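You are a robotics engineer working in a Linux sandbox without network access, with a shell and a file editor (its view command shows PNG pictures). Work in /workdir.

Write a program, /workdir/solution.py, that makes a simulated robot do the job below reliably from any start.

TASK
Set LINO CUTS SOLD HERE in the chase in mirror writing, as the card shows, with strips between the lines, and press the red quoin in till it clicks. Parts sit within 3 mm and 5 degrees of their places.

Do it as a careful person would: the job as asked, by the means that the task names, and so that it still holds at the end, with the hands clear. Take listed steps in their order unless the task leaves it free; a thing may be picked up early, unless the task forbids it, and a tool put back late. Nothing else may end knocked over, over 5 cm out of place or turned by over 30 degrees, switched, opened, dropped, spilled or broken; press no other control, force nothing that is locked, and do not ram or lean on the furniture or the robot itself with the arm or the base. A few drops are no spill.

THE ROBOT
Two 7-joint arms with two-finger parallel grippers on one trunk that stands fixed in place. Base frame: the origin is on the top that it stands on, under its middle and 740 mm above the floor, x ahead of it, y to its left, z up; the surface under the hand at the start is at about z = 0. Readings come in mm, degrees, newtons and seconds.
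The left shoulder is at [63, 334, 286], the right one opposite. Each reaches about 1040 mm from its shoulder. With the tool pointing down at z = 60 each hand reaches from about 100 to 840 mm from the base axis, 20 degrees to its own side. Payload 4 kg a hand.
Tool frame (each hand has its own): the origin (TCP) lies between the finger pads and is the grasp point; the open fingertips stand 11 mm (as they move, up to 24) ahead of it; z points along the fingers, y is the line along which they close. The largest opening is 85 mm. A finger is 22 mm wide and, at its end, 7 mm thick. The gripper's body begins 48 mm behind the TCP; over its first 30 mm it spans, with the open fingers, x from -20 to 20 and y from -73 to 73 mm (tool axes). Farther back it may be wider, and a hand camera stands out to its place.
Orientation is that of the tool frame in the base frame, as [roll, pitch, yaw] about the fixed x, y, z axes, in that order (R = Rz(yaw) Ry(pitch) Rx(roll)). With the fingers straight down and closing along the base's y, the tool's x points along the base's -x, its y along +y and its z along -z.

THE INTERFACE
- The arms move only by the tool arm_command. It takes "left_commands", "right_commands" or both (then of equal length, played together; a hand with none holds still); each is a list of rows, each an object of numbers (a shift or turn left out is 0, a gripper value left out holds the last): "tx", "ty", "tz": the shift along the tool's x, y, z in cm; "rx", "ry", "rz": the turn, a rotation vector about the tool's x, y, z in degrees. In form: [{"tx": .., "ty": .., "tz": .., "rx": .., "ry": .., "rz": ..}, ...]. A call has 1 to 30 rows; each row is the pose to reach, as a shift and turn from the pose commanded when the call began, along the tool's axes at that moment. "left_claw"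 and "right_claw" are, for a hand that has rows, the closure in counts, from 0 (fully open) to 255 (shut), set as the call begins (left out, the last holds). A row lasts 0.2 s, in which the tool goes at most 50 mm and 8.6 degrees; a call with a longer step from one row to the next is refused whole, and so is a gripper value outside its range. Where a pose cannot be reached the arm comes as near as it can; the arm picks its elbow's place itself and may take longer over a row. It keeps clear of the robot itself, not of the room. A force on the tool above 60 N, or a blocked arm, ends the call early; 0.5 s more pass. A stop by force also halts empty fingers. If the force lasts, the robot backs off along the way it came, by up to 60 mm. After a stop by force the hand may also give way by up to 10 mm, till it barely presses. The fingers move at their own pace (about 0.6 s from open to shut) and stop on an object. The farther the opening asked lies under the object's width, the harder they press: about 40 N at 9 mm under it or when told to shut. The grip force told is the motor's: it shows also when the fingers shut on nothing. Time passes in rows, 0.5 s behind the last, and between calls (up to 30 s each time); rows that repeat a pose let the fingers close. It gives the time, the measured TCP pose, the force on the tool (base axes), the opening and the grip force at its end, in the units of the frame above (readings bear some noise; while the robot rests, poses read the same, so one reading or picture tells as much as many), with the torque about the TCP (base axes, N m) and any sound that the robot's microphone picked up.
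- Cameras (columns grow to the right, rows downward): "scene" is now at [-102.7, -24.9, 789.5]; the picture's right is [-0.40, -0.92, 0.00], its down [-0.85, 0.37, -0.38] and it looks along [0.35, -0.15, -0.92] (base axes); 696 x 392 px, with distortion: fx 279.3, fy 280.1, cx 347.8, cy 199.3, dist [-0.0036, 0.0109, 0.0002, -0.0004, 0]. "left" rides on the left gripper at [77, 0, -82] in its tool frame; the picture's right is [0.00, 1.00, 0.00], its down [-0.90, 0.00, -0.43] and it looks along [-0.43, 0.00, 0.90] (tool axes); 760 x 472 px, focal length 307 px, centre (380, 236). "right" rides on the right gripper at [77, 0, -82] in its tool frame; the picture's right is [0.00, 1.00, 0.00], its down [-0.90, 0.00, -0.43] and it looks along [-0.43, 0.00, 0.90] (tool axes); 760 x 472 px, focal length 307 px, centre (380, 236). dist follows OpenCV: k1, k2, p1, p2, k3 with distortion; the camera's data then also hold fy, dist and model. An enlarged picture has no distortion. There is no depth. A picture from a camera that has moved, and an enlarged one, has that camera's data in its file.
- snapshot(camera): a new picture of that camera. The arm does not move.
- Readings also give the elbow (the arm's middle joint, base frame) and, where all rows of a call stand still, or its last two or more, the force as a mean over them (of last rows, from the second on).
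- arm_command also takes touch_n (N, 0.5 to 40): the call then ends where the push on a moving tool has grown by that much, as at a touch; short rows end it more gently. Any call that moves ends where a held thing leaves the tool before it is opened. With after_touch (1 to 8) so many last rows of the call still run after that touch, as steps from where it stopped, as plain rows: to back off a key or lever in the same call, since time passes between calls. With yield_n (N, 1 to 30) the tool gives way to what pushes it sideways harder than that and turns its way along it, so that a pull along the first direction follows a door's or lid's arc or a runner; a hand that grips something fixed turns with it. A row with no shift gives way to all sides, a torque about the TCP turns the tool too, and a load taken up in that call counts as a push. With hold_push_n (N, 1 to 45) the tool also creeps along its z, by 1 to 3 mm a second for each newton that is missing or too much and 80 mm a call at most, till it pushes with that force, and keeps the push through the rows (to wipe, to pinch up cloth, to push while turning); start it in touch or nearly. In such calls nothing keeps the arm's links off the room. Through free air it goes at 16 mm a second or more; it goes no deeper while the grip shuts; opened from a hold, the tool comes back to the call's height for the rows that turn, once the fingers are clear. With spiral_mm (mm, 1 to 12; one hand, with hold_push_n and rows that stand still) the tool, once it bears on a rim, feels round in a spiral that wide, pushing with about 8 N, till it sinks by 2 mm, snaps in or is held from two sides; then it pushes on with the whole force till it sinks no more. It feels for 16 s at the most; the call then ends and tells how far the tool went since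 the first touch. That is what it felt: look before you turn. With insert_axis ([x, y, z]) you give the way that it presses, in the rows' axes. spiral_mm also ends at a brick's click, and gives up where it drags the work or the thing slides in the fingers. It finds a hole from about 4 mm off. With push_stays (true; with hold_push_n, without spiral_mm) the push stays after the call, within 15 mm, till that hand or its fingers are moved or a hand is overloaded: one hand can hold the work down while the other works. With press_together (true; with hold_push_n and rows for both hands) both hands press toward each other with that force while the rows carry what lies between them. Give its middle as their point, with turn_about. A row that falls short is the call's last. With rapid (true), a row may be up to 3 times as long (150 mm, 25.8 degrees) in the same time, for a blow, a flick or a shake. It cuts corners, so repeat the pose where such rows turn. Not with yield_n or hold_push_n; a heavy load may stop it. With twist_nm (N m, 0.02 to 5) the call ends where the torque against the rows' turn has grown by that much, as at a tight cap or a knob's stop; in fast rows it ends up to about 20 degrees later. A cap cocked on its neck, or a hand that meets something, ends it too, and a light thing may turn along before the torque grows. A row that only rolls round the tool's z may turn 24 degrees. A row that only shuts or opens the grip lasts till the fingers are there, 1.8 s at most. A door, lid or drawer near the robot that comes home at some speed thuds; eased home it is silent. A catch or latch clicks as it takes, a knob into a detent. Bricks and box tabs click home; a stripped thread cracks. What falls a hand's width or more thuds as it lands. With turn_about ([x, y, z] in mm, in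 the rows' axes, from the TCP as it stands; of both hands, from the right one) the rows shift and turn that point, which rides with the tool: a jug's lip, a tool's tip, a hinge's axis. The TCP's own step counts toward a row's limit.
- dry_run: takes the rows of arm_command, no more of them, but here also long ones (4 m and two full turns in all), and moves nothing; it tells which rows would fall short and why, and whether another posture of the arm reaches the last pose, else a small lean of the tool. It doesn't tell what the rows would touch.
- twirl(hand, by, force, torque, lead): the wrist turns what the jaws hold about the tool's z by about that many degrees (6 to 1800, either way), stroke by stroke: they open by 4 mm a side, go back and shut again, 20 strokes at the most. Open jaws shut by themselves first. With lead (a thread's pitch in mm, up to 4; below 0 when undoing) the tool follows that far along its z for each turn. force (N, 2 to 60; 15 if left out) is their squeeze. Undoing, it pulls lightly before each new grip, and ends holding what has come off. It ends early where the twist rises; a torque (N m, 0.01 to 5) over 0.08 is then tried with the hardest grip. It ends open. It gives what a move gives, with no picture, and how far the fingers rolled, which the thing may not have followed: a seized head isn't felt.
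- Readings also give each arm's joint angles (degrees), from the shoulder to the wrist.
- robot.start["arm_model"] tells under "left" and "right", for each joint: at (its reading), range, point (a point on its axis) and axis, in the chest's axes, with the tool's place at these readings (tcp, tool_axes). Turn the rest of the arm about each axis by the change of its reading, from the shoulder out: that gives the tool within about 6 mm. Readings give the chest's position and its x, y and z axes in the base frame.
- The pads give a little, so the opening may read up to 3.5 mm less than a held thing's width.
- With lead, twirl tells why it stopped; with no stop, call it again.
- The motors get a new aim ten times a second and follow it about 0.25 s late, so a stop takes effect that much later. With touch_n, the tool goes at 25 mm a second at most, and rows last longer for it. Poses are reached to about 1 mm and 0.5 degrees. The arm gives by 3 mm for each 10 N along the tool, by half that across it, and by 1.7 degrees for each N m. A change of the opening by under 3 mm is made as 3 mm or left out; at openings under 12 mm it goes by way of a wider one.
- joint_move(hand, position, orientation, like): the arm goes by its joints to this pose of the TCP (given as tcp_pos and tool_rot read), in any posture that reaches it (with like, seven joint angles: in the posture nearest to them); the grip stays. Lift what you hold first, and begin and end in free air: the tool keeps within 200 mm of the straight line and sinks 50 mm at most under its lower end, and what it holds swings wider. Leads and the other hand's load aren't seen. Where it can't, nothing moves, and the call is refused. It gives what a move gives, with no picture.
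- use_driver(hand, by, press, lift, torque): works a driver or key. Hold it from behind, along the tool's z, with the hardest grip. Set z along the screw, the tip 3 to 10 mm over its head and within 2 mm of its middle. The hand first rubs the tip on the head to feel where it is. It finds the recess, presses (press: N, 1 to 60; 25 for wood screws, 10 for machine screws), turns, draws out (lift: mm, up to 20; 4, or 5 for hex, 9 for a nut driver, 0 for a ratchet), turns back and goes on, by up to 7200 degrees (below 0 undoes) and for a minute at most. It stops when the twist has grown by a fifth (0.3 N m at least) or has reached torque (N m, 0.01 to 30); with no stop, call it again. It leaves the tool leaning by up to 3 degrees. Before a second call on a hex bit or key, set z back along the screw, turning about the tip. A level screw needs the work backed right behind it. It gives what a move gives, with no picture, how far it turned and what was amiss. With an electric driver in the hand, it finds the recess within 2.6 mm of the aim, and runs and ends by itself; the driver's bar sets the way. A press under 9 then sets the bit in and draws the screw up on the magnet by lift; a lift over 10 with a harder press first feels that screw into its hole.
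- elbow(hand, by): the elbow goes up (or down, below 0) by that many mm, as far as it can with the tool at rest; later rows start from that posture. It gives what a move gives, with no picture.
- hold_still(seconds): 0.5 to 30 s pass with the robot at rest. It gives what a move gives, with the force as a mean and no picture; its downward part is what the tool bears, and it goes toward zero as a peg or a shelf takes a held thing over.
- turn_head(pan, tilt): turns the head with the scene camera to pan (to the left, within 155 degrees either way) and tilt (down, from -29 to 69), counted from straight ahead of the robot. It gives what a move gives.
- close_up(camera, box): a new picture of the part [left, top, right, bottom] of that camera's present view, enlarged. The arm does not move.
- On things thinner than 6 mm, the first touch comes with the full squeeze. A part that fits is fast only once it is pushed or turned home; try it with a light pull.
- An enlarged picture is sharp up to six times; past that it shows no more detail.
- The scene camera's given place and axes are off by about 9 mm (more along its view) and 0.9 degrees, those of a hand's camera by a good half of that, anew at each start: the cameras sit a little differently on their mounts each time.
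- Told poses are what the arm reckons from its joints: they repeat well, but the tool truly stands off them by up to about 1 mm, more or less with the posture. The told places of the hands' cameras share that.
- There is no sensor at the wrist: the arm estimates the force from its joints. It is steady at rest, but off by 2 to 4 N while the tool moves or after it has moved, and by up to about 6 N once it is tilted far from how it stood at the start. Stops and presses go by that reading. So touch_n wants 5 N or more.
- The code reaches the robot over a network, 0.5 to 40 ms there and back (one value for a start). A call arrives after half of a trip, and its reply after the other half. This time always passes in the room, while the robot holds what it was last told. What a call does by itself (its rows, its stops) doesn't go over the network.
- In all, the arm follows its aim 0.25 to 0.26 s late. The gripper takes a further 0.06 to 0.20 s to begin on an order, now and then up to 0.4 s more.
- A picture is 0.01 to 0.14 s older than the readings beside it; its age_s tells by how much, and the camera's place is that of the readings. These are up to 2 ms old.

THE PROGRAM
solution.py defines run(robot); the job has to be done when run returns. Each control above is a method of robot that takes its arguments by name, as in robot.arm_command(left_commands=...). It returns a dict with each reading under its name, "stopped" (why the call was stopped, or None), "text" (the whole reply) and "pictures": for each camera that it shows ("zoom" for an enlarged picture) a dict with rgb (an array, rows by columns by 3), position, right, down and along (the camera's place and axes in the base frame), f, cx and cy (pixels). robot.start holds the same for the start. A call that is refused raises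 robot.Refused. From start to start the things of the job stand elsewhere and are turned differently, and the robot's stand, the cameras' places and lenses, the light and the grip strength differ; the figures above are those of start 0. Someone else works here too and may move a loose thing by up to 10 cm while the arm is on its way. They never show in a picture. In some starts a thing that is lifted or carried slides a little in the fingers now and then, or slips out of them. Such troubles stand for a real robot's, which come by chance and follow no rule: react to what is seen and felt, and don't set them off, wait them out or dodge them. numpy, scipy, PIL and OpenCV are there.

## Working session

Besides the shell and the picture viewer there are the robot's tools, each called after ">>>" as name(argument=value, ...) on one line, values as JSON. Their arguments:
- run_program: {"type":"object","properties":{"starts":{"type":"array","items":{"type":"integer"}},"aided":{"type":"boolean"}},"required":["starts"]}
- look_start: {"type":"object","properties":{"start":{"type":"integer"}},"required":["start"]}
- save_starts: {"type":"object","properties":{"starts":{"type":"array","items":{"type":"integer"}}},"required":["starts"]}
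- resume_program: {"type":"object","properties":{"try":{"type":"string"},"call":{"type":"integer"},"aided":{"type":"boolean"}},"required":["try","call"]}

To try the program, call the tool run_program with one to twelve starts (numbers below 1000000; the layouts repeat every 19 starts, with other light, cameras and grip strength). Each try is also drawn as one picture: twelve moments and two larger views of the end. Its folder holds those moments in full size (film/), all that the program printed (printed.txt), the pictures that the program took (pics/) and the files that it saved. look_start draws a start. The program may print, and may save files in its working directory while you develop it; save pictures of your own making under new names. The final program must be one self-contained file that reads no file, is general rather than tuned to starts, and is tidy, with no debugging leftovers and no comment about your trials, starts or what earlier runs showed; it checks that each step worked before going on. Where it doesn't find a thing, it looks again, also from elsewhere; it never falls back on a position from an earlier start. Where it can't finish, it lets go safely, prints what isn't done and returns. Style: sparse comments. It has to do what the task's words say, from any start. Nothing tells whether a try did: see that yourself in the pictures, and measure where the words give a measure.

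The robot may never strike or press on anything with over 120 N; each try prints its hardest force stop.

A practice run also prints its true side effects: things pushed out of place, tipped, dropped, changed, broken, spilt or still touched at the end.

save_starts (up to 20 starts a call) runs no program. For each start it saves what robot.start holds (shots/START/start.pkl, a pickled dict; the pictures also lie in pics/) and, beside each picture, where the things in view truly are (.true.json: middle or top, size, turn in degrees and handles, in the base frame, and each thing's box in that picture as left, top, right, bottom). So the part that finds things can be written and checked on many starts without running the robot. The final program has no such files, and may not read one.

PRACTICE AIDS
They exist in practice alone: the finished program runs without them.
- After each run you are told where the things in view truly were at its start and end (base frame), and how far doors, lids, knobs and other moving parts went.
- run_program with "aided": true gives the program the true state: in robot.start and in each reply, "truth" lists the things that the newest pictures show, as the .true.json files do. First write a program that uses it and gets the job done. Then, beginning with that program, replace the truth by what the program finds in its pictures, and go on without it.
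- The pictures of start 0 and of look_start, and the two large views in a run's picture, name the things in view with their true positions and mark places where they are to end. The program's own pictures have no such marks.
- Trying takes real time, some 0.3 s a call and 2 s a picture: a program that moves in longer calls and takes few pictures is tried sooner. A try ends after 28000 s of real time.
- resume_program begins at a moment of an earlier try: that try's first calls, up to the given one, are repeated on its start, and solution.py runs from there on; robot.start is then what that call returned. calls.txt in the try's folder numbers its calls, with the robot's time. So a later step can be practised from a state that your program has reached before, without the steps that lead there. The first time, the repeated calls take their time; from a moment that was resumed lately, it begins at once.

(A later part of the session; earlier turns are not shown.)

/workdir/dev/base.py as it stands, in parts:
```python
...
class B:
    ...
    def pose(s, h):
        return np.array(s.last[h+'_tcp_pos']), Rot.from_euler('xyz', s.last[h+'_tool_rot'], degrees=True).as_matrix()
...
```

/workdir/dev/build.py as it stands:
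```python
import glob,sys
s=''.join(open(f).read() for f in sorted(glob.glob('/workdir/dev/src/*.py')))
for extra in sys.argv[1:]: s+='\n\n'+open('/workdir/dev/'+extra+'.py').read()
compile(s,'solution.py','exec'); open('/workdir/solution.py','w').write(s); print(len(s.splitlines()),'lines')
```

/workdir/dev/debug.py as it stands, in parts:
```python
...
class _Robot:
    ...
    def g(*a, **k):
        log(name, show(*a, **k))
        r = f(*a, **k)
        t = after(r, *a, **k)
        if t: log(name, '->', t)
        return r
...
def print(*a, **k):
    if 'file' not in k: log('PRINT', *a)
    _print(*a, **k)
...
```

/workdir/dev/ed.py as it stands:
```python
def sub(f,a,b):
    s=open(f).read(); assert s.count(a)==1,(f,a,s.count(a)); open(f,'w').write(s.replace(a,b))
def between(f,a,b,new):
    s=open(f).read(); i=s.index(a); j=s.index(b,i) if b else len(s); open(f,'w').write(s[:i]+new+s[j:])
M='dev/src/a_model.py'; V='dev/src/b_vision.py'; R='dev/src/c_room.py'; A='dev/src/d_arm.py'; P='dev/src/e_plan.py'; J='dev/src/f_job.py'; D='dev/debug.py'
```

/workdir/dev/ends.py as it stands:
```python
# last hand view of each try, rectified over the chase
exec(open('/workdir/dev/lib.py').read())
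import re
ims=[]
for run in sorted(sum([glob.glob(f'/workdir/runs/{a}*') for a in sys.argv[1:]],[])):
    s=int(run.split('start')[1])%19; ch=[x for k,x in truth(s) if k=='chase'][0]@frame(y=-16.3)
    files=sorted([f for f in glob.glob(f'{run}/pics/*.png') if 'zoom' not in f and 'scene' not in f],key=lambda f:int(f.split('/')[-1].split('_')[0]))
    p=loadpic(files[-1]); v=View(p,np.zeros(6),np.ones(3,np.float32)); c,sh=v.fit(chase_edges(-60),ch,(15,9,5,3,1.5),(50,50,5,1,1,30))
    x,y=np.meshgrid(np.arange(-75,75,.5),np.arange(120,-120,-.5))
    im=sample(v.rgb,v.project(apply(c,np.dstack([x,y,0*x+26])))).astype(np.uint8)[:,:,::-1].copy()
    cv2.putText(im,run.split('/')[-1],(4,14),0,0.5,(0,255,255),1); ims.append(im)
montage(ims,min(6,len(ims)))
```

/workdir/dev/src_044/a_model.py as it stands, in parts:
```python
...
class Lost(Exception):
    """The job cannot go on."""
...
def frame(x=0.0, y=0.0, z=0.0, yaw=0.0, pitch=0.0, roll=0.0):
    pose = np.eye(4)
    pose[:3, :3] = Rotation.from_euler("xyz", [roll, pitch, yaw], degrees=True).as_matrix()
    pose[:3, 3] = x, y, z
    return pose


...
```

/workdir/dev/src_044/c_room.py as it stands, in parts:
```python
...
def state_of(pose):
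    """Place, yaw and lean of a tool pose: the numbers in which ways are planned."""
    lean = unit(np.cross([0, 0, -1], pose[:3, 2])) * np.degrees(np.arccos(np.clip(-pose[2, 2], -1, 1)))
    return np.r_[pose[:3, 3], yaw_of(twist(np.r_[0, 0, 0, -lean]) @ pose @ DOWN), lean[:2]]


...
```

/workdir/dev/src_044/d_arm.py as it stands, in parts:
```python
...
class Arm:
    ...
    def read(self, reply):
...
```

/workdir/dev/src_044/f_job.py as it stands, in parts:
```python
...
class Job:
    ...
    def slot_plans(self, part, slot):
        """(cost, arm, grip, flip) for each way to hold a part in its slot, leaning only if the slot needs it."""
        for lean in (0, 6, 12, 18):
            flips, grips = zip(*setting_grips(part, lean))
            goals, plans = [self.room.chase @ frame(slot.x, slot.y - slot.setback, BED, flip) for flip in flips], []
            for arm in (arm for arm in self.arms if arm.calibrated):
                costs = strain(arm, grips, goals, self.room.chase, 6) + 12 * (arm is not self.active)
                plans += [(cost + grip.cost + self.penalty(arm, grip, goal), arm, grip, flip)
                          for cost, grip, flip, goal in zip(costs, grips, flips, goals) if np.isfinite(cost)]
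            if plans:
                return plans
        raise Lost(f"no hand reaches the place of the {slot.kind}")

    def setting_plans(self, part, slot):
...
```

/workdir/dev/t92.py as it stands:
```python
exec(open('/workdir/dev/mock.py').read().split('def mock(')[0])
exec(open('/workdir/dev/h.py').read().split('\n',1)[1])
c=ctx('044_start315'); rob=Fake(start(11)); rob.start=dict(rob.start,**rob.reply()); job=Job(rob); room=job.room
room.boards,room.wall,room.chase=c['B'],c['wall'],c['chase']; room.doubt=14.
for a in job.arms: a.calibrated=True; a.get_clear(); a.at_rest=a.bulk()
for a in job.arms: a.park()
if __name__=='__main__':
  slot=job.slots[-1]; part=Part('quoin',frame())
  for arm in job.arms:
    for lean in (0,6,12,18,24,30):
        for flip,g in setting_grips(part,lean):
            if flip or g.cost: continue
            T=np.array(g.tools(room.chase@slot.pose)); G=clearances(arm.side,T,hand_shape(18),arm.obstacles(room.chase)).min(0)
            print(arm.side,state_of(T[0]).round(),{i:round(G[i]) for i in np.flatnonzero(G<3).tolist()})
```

```bash
cd /workdir; for d in runs/0[2-4]*; do [ -f $d/printed.txt ] && grep -H -i "chase" $d/printed.txt; done | cut -c1-140; ls -d runs/0[2-4]* | wc -l; ls runs/044_start315/; head -c 1500 runs/044_start315/calls.txt
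```

```text
runs/020_start18/printed.txt:Trying again: the chase is not where it was.
runs/026_start7/printed.txt:Trying again: the chase was moved while it was measured.
runs/027_start1/printed.txt:Trying again: the chase is not where it was.
runs/027_start1/printed.txt:Trying again: the chase is not where it was.
runs/027_start1/printed.txt:Trying again: the chase is not where it was.
runs/027_start1/printed.txt:Trying again: the chase is not where it was.
runs/027_start1/printed.txt:Trying again: the chase is not where it was.
runs/027_start1/printed.txt:Trying again: the chase is not where it was.
runs/027_start1/printed.txt:Trying again: the chase is not where it was.
runs/027_start1/printed.txt:Trying again: the chase is not where it was.
runs/027_start1/printed.txt:Trying again: the chase is not where it was.
runs/027_start1/printed.txt:Trying again: the chase is not where it was.
runs/027_start1/printed.txt:Trying again: the chase is not where it was.
runs/027_start1/printed.txt:Trying again: the chase is not where it was.
runs/027_start1/printed.txt:Trying again: the chase is not where it was.
runs/027_start1/printed.txt:Trying again: the chase is not where it was.
runs/027_start12/printed.txt:Trying again: the chase is not where it was.
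runs/027_start7/printed.txt:Trying again: the chase is not where it was.
runs/028_start107/printed.txt:Trying again: neither hand's camera gets a steady view of the chase.
runs/028_start107/printed.txt:Trying again: neither hand's camera gets a steady view of the chase.
runs/028_start107/printed.txt:Trying again: neither hand's camera gets a steady view of the chase.
runs/028_start108/printed.txt:Trying again: the chase was moved while it was measured.
runs/029_start115/printed.txt:Trying again: the chase was moved while it was measured.
runs/030_start145/printed.txt:Trying again: the chase is not where it was.
runs/030_start145/printed.txt:Trying again: the chase is not where it was.
runs/032_start145/printed.txt:Trying again: the chase is not where it was.
runs/044_start315/printed.txt:Trying again: the chase was moved while it was measured.
152
calls.txt
film
film.png
log.txt
pics
poses.pkl
printed.txt
solution.py
1 1.1 s turn_head
2 1.2 s snapshot
3 10.7 s arm_command
4 14.5 s arm_command
5 16.0 s elbow
6 19.7 s arm_command
7 22.6 s arm_command
8 22.6 s snapshot
9 24.6 s snapshot
10 25.1 s close_up
11 29.3 s arm_command
12 33.4 s arm_command
13 37.4 s arm_command
14 38.6 s elbow
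15 38.7 s snapshot
16 42.2 s arm_command
17 42.2 s snapshot
18 45.3 s arm_command
19 45.4 s snapshot
20 48.7 s arm_command
21 49.8 s elbow
22 49.8 s snapshot
23 52.9 s arm_command
24 54.4 s elbow
25 54.5 s snapshot
26 59.3 s arm_command
27 63.2 s arm_command
28 64.6 s elbow
29 68.7 s arm_command
30 71.9 s arm_command
31 73.2 s elbow
32 73.2 s snapshot
33 77.5 s arm_command
34 78.8 s elbow
35 78.8 s snapshot
36 81.7 s arm_command
37 81.8 s snapshot
38 84.5 s arm_command
39 85.7 s elbow
40 85.8 s snapshot
41 88.9 s arm_command
42 90.2 s elbow
43 90.2 s snapshot
44 95.0 s arm_command
45 98.9 s arm_command
46 102.9 s arm_command
47 102.9 s close_up
48 104.0 s turn_head
49 104.1 s snapshot
50 109.5 s snapshot
51 111.9 s snapshot
52 112.4 s close_up
53 116.8 s arm_command
54 120.3 s arm_command
55 123.7 s arm_command
56 125.5 s elbow
57 125.5 s snapshot
58 129.8 s arm_command
59 129.8 s snapshot
60 133.2 s arm_command
61 133.2 s snapshot
62 136.5 s arm_command
63 138.2 s elbow
64 138.3 s snapshot
65 141.4 s arm_command
66 142.5 s elbow
67 142.5 s snapshot
68 144.5 s elbow
69 148.4 s arm_command
70 152.4 s arm_command
71 153.7 s elbow
72 157.3 s arm_command
73 160.4 s arm_command
74 160.4 s snapshot
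75 164.0 s arm_co
```

```bash
cd /workdir; python3 - <<'E'
exec(open('dev/ed.py').read())
sub(J,'''        raise Lost(f"no hand reaches the place of the {slot.kind}")
''','''        if self.room.doubt < 1:
            raise Lost(f"no hand reaches the place of the {slot.kind}")
        self.room.doubt -= 4.5
        return self.slot_plans(part, slot)
''')
E
python3 dev/build.py debug; export OMP_NUM_THREADS=1 OPENBLAS_NUM_THREADS=1; cat >> dev/t92.py <<'E'
  P=job.slot_plans(part,slot); print(room.doubt,[(round(c),a.side,state_of(room.chase@slot.pose@frame(yaw=f)@g.pose).round()) for c,a,g,f in P])
E
python3 dev/t92.py | tail -1 | cut -c1-900; grep -n "place quoin\|approach.*quoin\|fetch\|PRINT" runs/044_start315/log.txt | tail; tail -12 runs/044_start315/log.txt | cut -c1-220
```

```text
2099 lines
9.5 [(30, 'right', array([ 129., -107.,   54.,  -90.,   -6.,   -0.])), (34, 'right', array([ 129., -107.,   54.,  -90.,   -6.,   -0.])), (37, 'right', array([ 129., -107.,   54.,  -90.,   -6.,   -0.])), (30, 'right', array([ 129., -107.,   54.,  -90.,   -6.,    0.])), (34, 'right', array([ 129., -107.,   54.,  -90.,   -6.,    0.])), (37, 'right', array([ 129., -107.,   54.,  -90.,   -6.,    0.]))]
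37:[47 88s] PRINT Trying again: the chase was moved while it was measured.
217:[231 340s] fetch T
297:[305 441s] fetch S
336:[340 496s] fetch O
407:[405 596s] fetch strip
536:[528 793s] fetch quoin
539:[530 801s] PRINT Not done: no hand reaches the place of the quoin. Not in place: quoin.
[518 773s]     elbow [-52  33 -21 110  -2  47 125] [387.9, -499.1, 100.6] 
[520 775s]     r 7 {'right_claw': 1} [387.6, -447.9, 110.3] [179.8, 14.9, 90.2] F [-1.4, -1.8, 0.5] gap 85.1 q [ -3  22   4 125  25  33  77] 
[522 778s]     r 19 {'right_claw': 1} [383.6, -454.5, 109.8] [-179.2, -7.4, -33.6] F [-2.4, -1.5, 0.3] gap 85.1 q [ -2  20  24 129 -17  26   5] 
[523 780s]     r 19 {'right_claw': 1} [380.8, -460.6, 110.5] [-179.9, 14.8, -150.1] F [-2.2, -0.2, 0.6] gap 85.1 q [ -1  24  43 131 -53  39 -65] 
[524 781s]     elbow [ -8  22  34 130 -49  35 -70] [381.0, -460.7, 110.5] 
[526 783s]     r 11 {'right_claw': 1} [388.2, -459.9, 110.8] [179.6, 7.7, -86.8] F [-0.6, -1.0, 1.2] gap 85.1 q [ -9  26  25 117 -24  46 -37] 
[527 784s]     r 11 {'right_claw': 1} [395.0, -460.1, 110.7] [-180.0, 15.0, -30.0] F [-1.8, -0.4, -1.0] gap 85.1 q [-14  33  12 105  -9  58   2] 
[528 793s] survey -> quoin [ 387.83 -456.49   11.  ] slant 90 z [ 0.31 -0.95  0.  ]
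[528 793s] fetch quoin
[529 799s]     r 15  [163.3, -716.4, 380.2] [-179.9, 0.2, 15.1] F [-0.7, -0.4, -0.5] gap 85.1 q [-58  12  22  80  -4  89  95] 
[530 801s] empty_hand 
[530 801s] PRINT Not done: no hand reaches the place of the quoin. Not in place: quoin.
```

>>> resume_program(try="044_start315", call=1)

```text
start 315: the program ran to its end; ended at 1081 s after 587 calls; force stops 0; side effects: none; picture: runs/045_start315/film.png
truly, at the start (base frame, mm): type chase middle [316.0, -100.0, 9.0], turned -90.0 degrees; letter l block middle [155.0, 5.0, 12.0], turned -91.0 degrees; letter i block middle [305.0, -450.0, 12.0], turned 156.0 degrees; letter n block middle [445.0, 11.0, 12.0], turned 97.0 degrees; letter o block middle [353.0, -299.0, 12.0], turned 44.0 degrees; spacing strip middle [359.0, 52.0, 6.0], turned -55.0 degrees; letter c block middle [262.0, 93.0, 12.0], turned -98.0 degrees; letter u block middle [383.0, 146.0, 12.0], turned 178.0 degrees; letter t block middle [162.0, -271.0, 12.0], turned -123.0 degrees; letter s block middle [463.0, 165.0, 12.0], turned -89.0 degrees; spacing strip middle [276.0, 210.0, 6.0], turned -178.0 degrees; letter s block middle [139.0, 259.0, 12.0], turned -93.0 degrees; letter o block middle [212.0, -472.0, 12.0], turned -69.0 degrees; letter l block middle [434.0, -201.0, 12.0], turned -39.0 degrees; letter d block middle [201.0, -219.0, 12.0], turned -84.0 degrees; spacing strip middle [289.0, -250.0, 6.0], turned -92.0 degrees
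truly, at the end (base frame, mm): type chase middle [229.0, -110.0, 9.0], turned -90.0 degrees; letter l block middle [201.0, -99.0, 18.0], turned -90.0 degrees; letter i block middle [293.0, -129.0, 18.0], turned -90.0 degrees; letter n block middle [293.0, -105.0, 18.0], turned -90.0 degrees; letter o block middle [293.0, -75.0, 18.0], turned -90.0 degrees; spacing strip middle [224.0, -111.0, 12.0], turned -90.0 degrees; letter c block middle [247.0, -148.0, 18.0], turned -90.0 degrees; letter u block middle [247.0, -122.0, 18.0], turned -90.0 degrees; letter t block middle [247.0, -95.0, 18.0], turned -90.0 degrees; letter s block middle [247.0, -72.0, 18.0], turned 90.0 degrees; spacing strip middle [178.0, -111.0, 12.0], turned 90.0 degrees; letter s block middle [201.0, -150.0, 18.0], turned 90.0 degrees; letter o block middle [201.0, -125.0, 18.0], turned 90.0 degrees; letter l block middle [293.0, -149.0, 18.0], turned -90.0 degrees; letter d block middle [201.0, -74.0, 18.0], turned -90.0 degrees; spacing strip middle [270.0, -111.0, 12.0], turned -90.0 degrees
Trying again: the chase was moved while it was measured.
Done: the lines are set and the quoin has clicked in.
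calls 587, 1019 s
```

```bash
cd /workdir; python3 dev/ends.py 044; cp pics/a.png pics/e044.png; python3 dev/ends.py 045; tail -30 runs/045_start315/log.txt | cut -c1-200
```

```text
[575 995s]     r 12 {'hold_push_n': 18, 'insert_axis': [0.099319749743639, 1.1796119636642288e-16, 0.9950555699612262]} [128.3, -107.7, 60.8] [179.9, 5.3, 90.1] F [-1.7, -2.5, 19.2] gap 0.0 q [ 73  24
[576 1002s]     r 21  [128.6, -107.8, 67.5] [-180.0, 5.7, 90.0] F [-2.1, -2.0, -0.4] gap 0.0 q [ 73  23  -2 139   6  24  10] 
[577 1003s]     r 2  [128.3, -107.4, 76.7] [-180.0, 5.7, 90.0] F [-1.8, -2.1, -0.4] gap 0.0 q [ 73  21  -2 138   6  26  10] 
[578 1004s]   SET quoin [0. 0. 0.] 0 NO
[579 1006s]     r 18 {'right_claw': 1} [169.4, -121.0, 112.6] [-179.4, -14.9, 165.1] F [-1.8, 0.9, -0.3] gap 85.1 q [ 11  23 -44 134   3  35 109] 
[580 1007s]     elbow [ 17  21 -35 134  -3  35 116] [169.5, -121.0, 112.7] 
[581 1008s]   SET quoin [0. 0. 0.] 0 
[582 1009s]     elbow [ 30  18 -19 135 -12  36 127] [169.4, -121.0, 112.8] 
[583 1010s]     r 5 {'right_claw': 1} [252.2, -120.8, 138.1] [-179.6, -14.9, 165.1] F [-2.1, -0.9, -0.3] gap 85.1 q [ 24  20 -14 122  -9  48 134] 
[584 1010s]   SET L [-0.1   0.24 -0.03] 0.95 
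[584 1010s]   SET I [-0.21  0.13  0.13] 0.96 
[584 1010s]   SET N [-0.36  0.19  0.19] 0.95 
[584 1010s]   SET O [-0.59  0.07  0.16] 1.0 
[584 1011s]   SET C [-0.18 -0.04  0.14] 1.0 
[584 1011s]   SET U [-0.13 -0.29 -0.07] 1.0 
[584 1011s]   SET T [-0.29 -0.18  0.01] 1.0 
[584 1011s]   SET S [-0.36 -0.04  0.44] 1.0 
[584 1011s]   SET S [-0.01 -0.28  0.63] 0.98 
[584 1011s]   SET O [-0.1  -0.29 -0.01] 1.0 
[584 1011s]   SET L [-0.25 -0.27 -0.06] 0.96 
[584 1011s]   SET D [-0.38 -0.31 -0.04] 0.94 
[584 1011s]   SET H [-0.06 -0.57  0.04] 1.0 
[584 1011s]   SET E [-0.15 -0.5   0.11] 0.97 
[584 1011s]   SET R [-0.24 -0.59 -0.03] 0.93 
[584 1011s]   SET E [-1.29 -0.57 -0.11] 0.99 
[584 1011s]   SET quoin [0. 0. 0.] 0 
[585 1014s]     r 17  [221.6, -329.9, 223.6] [-171.5, 4.3, 49.8] F [-1.4, -0.8, 1.0] gap 85.1 q [  7  -7   9 131  -1  66  52] 
[586 1016s]     r 16  [191.7, -532.0, 305.3] [176.3, 2.9, -63.2] F [-1.4, -1.3, 0.2] gap 85.1 q [-24  -7  26 113   6  77 -15] 
[587 1019s]     r 16  [164.5, -715.2, 380.7] [-179.8, -0.1, -164.8] F [-1.4, -0.3, -0.7] gap 85.1 q [-41  13  44  81  -9  89 -80] 
[587 1019s] PRINT Done: the lines are set and the quoin has clicked in.
```

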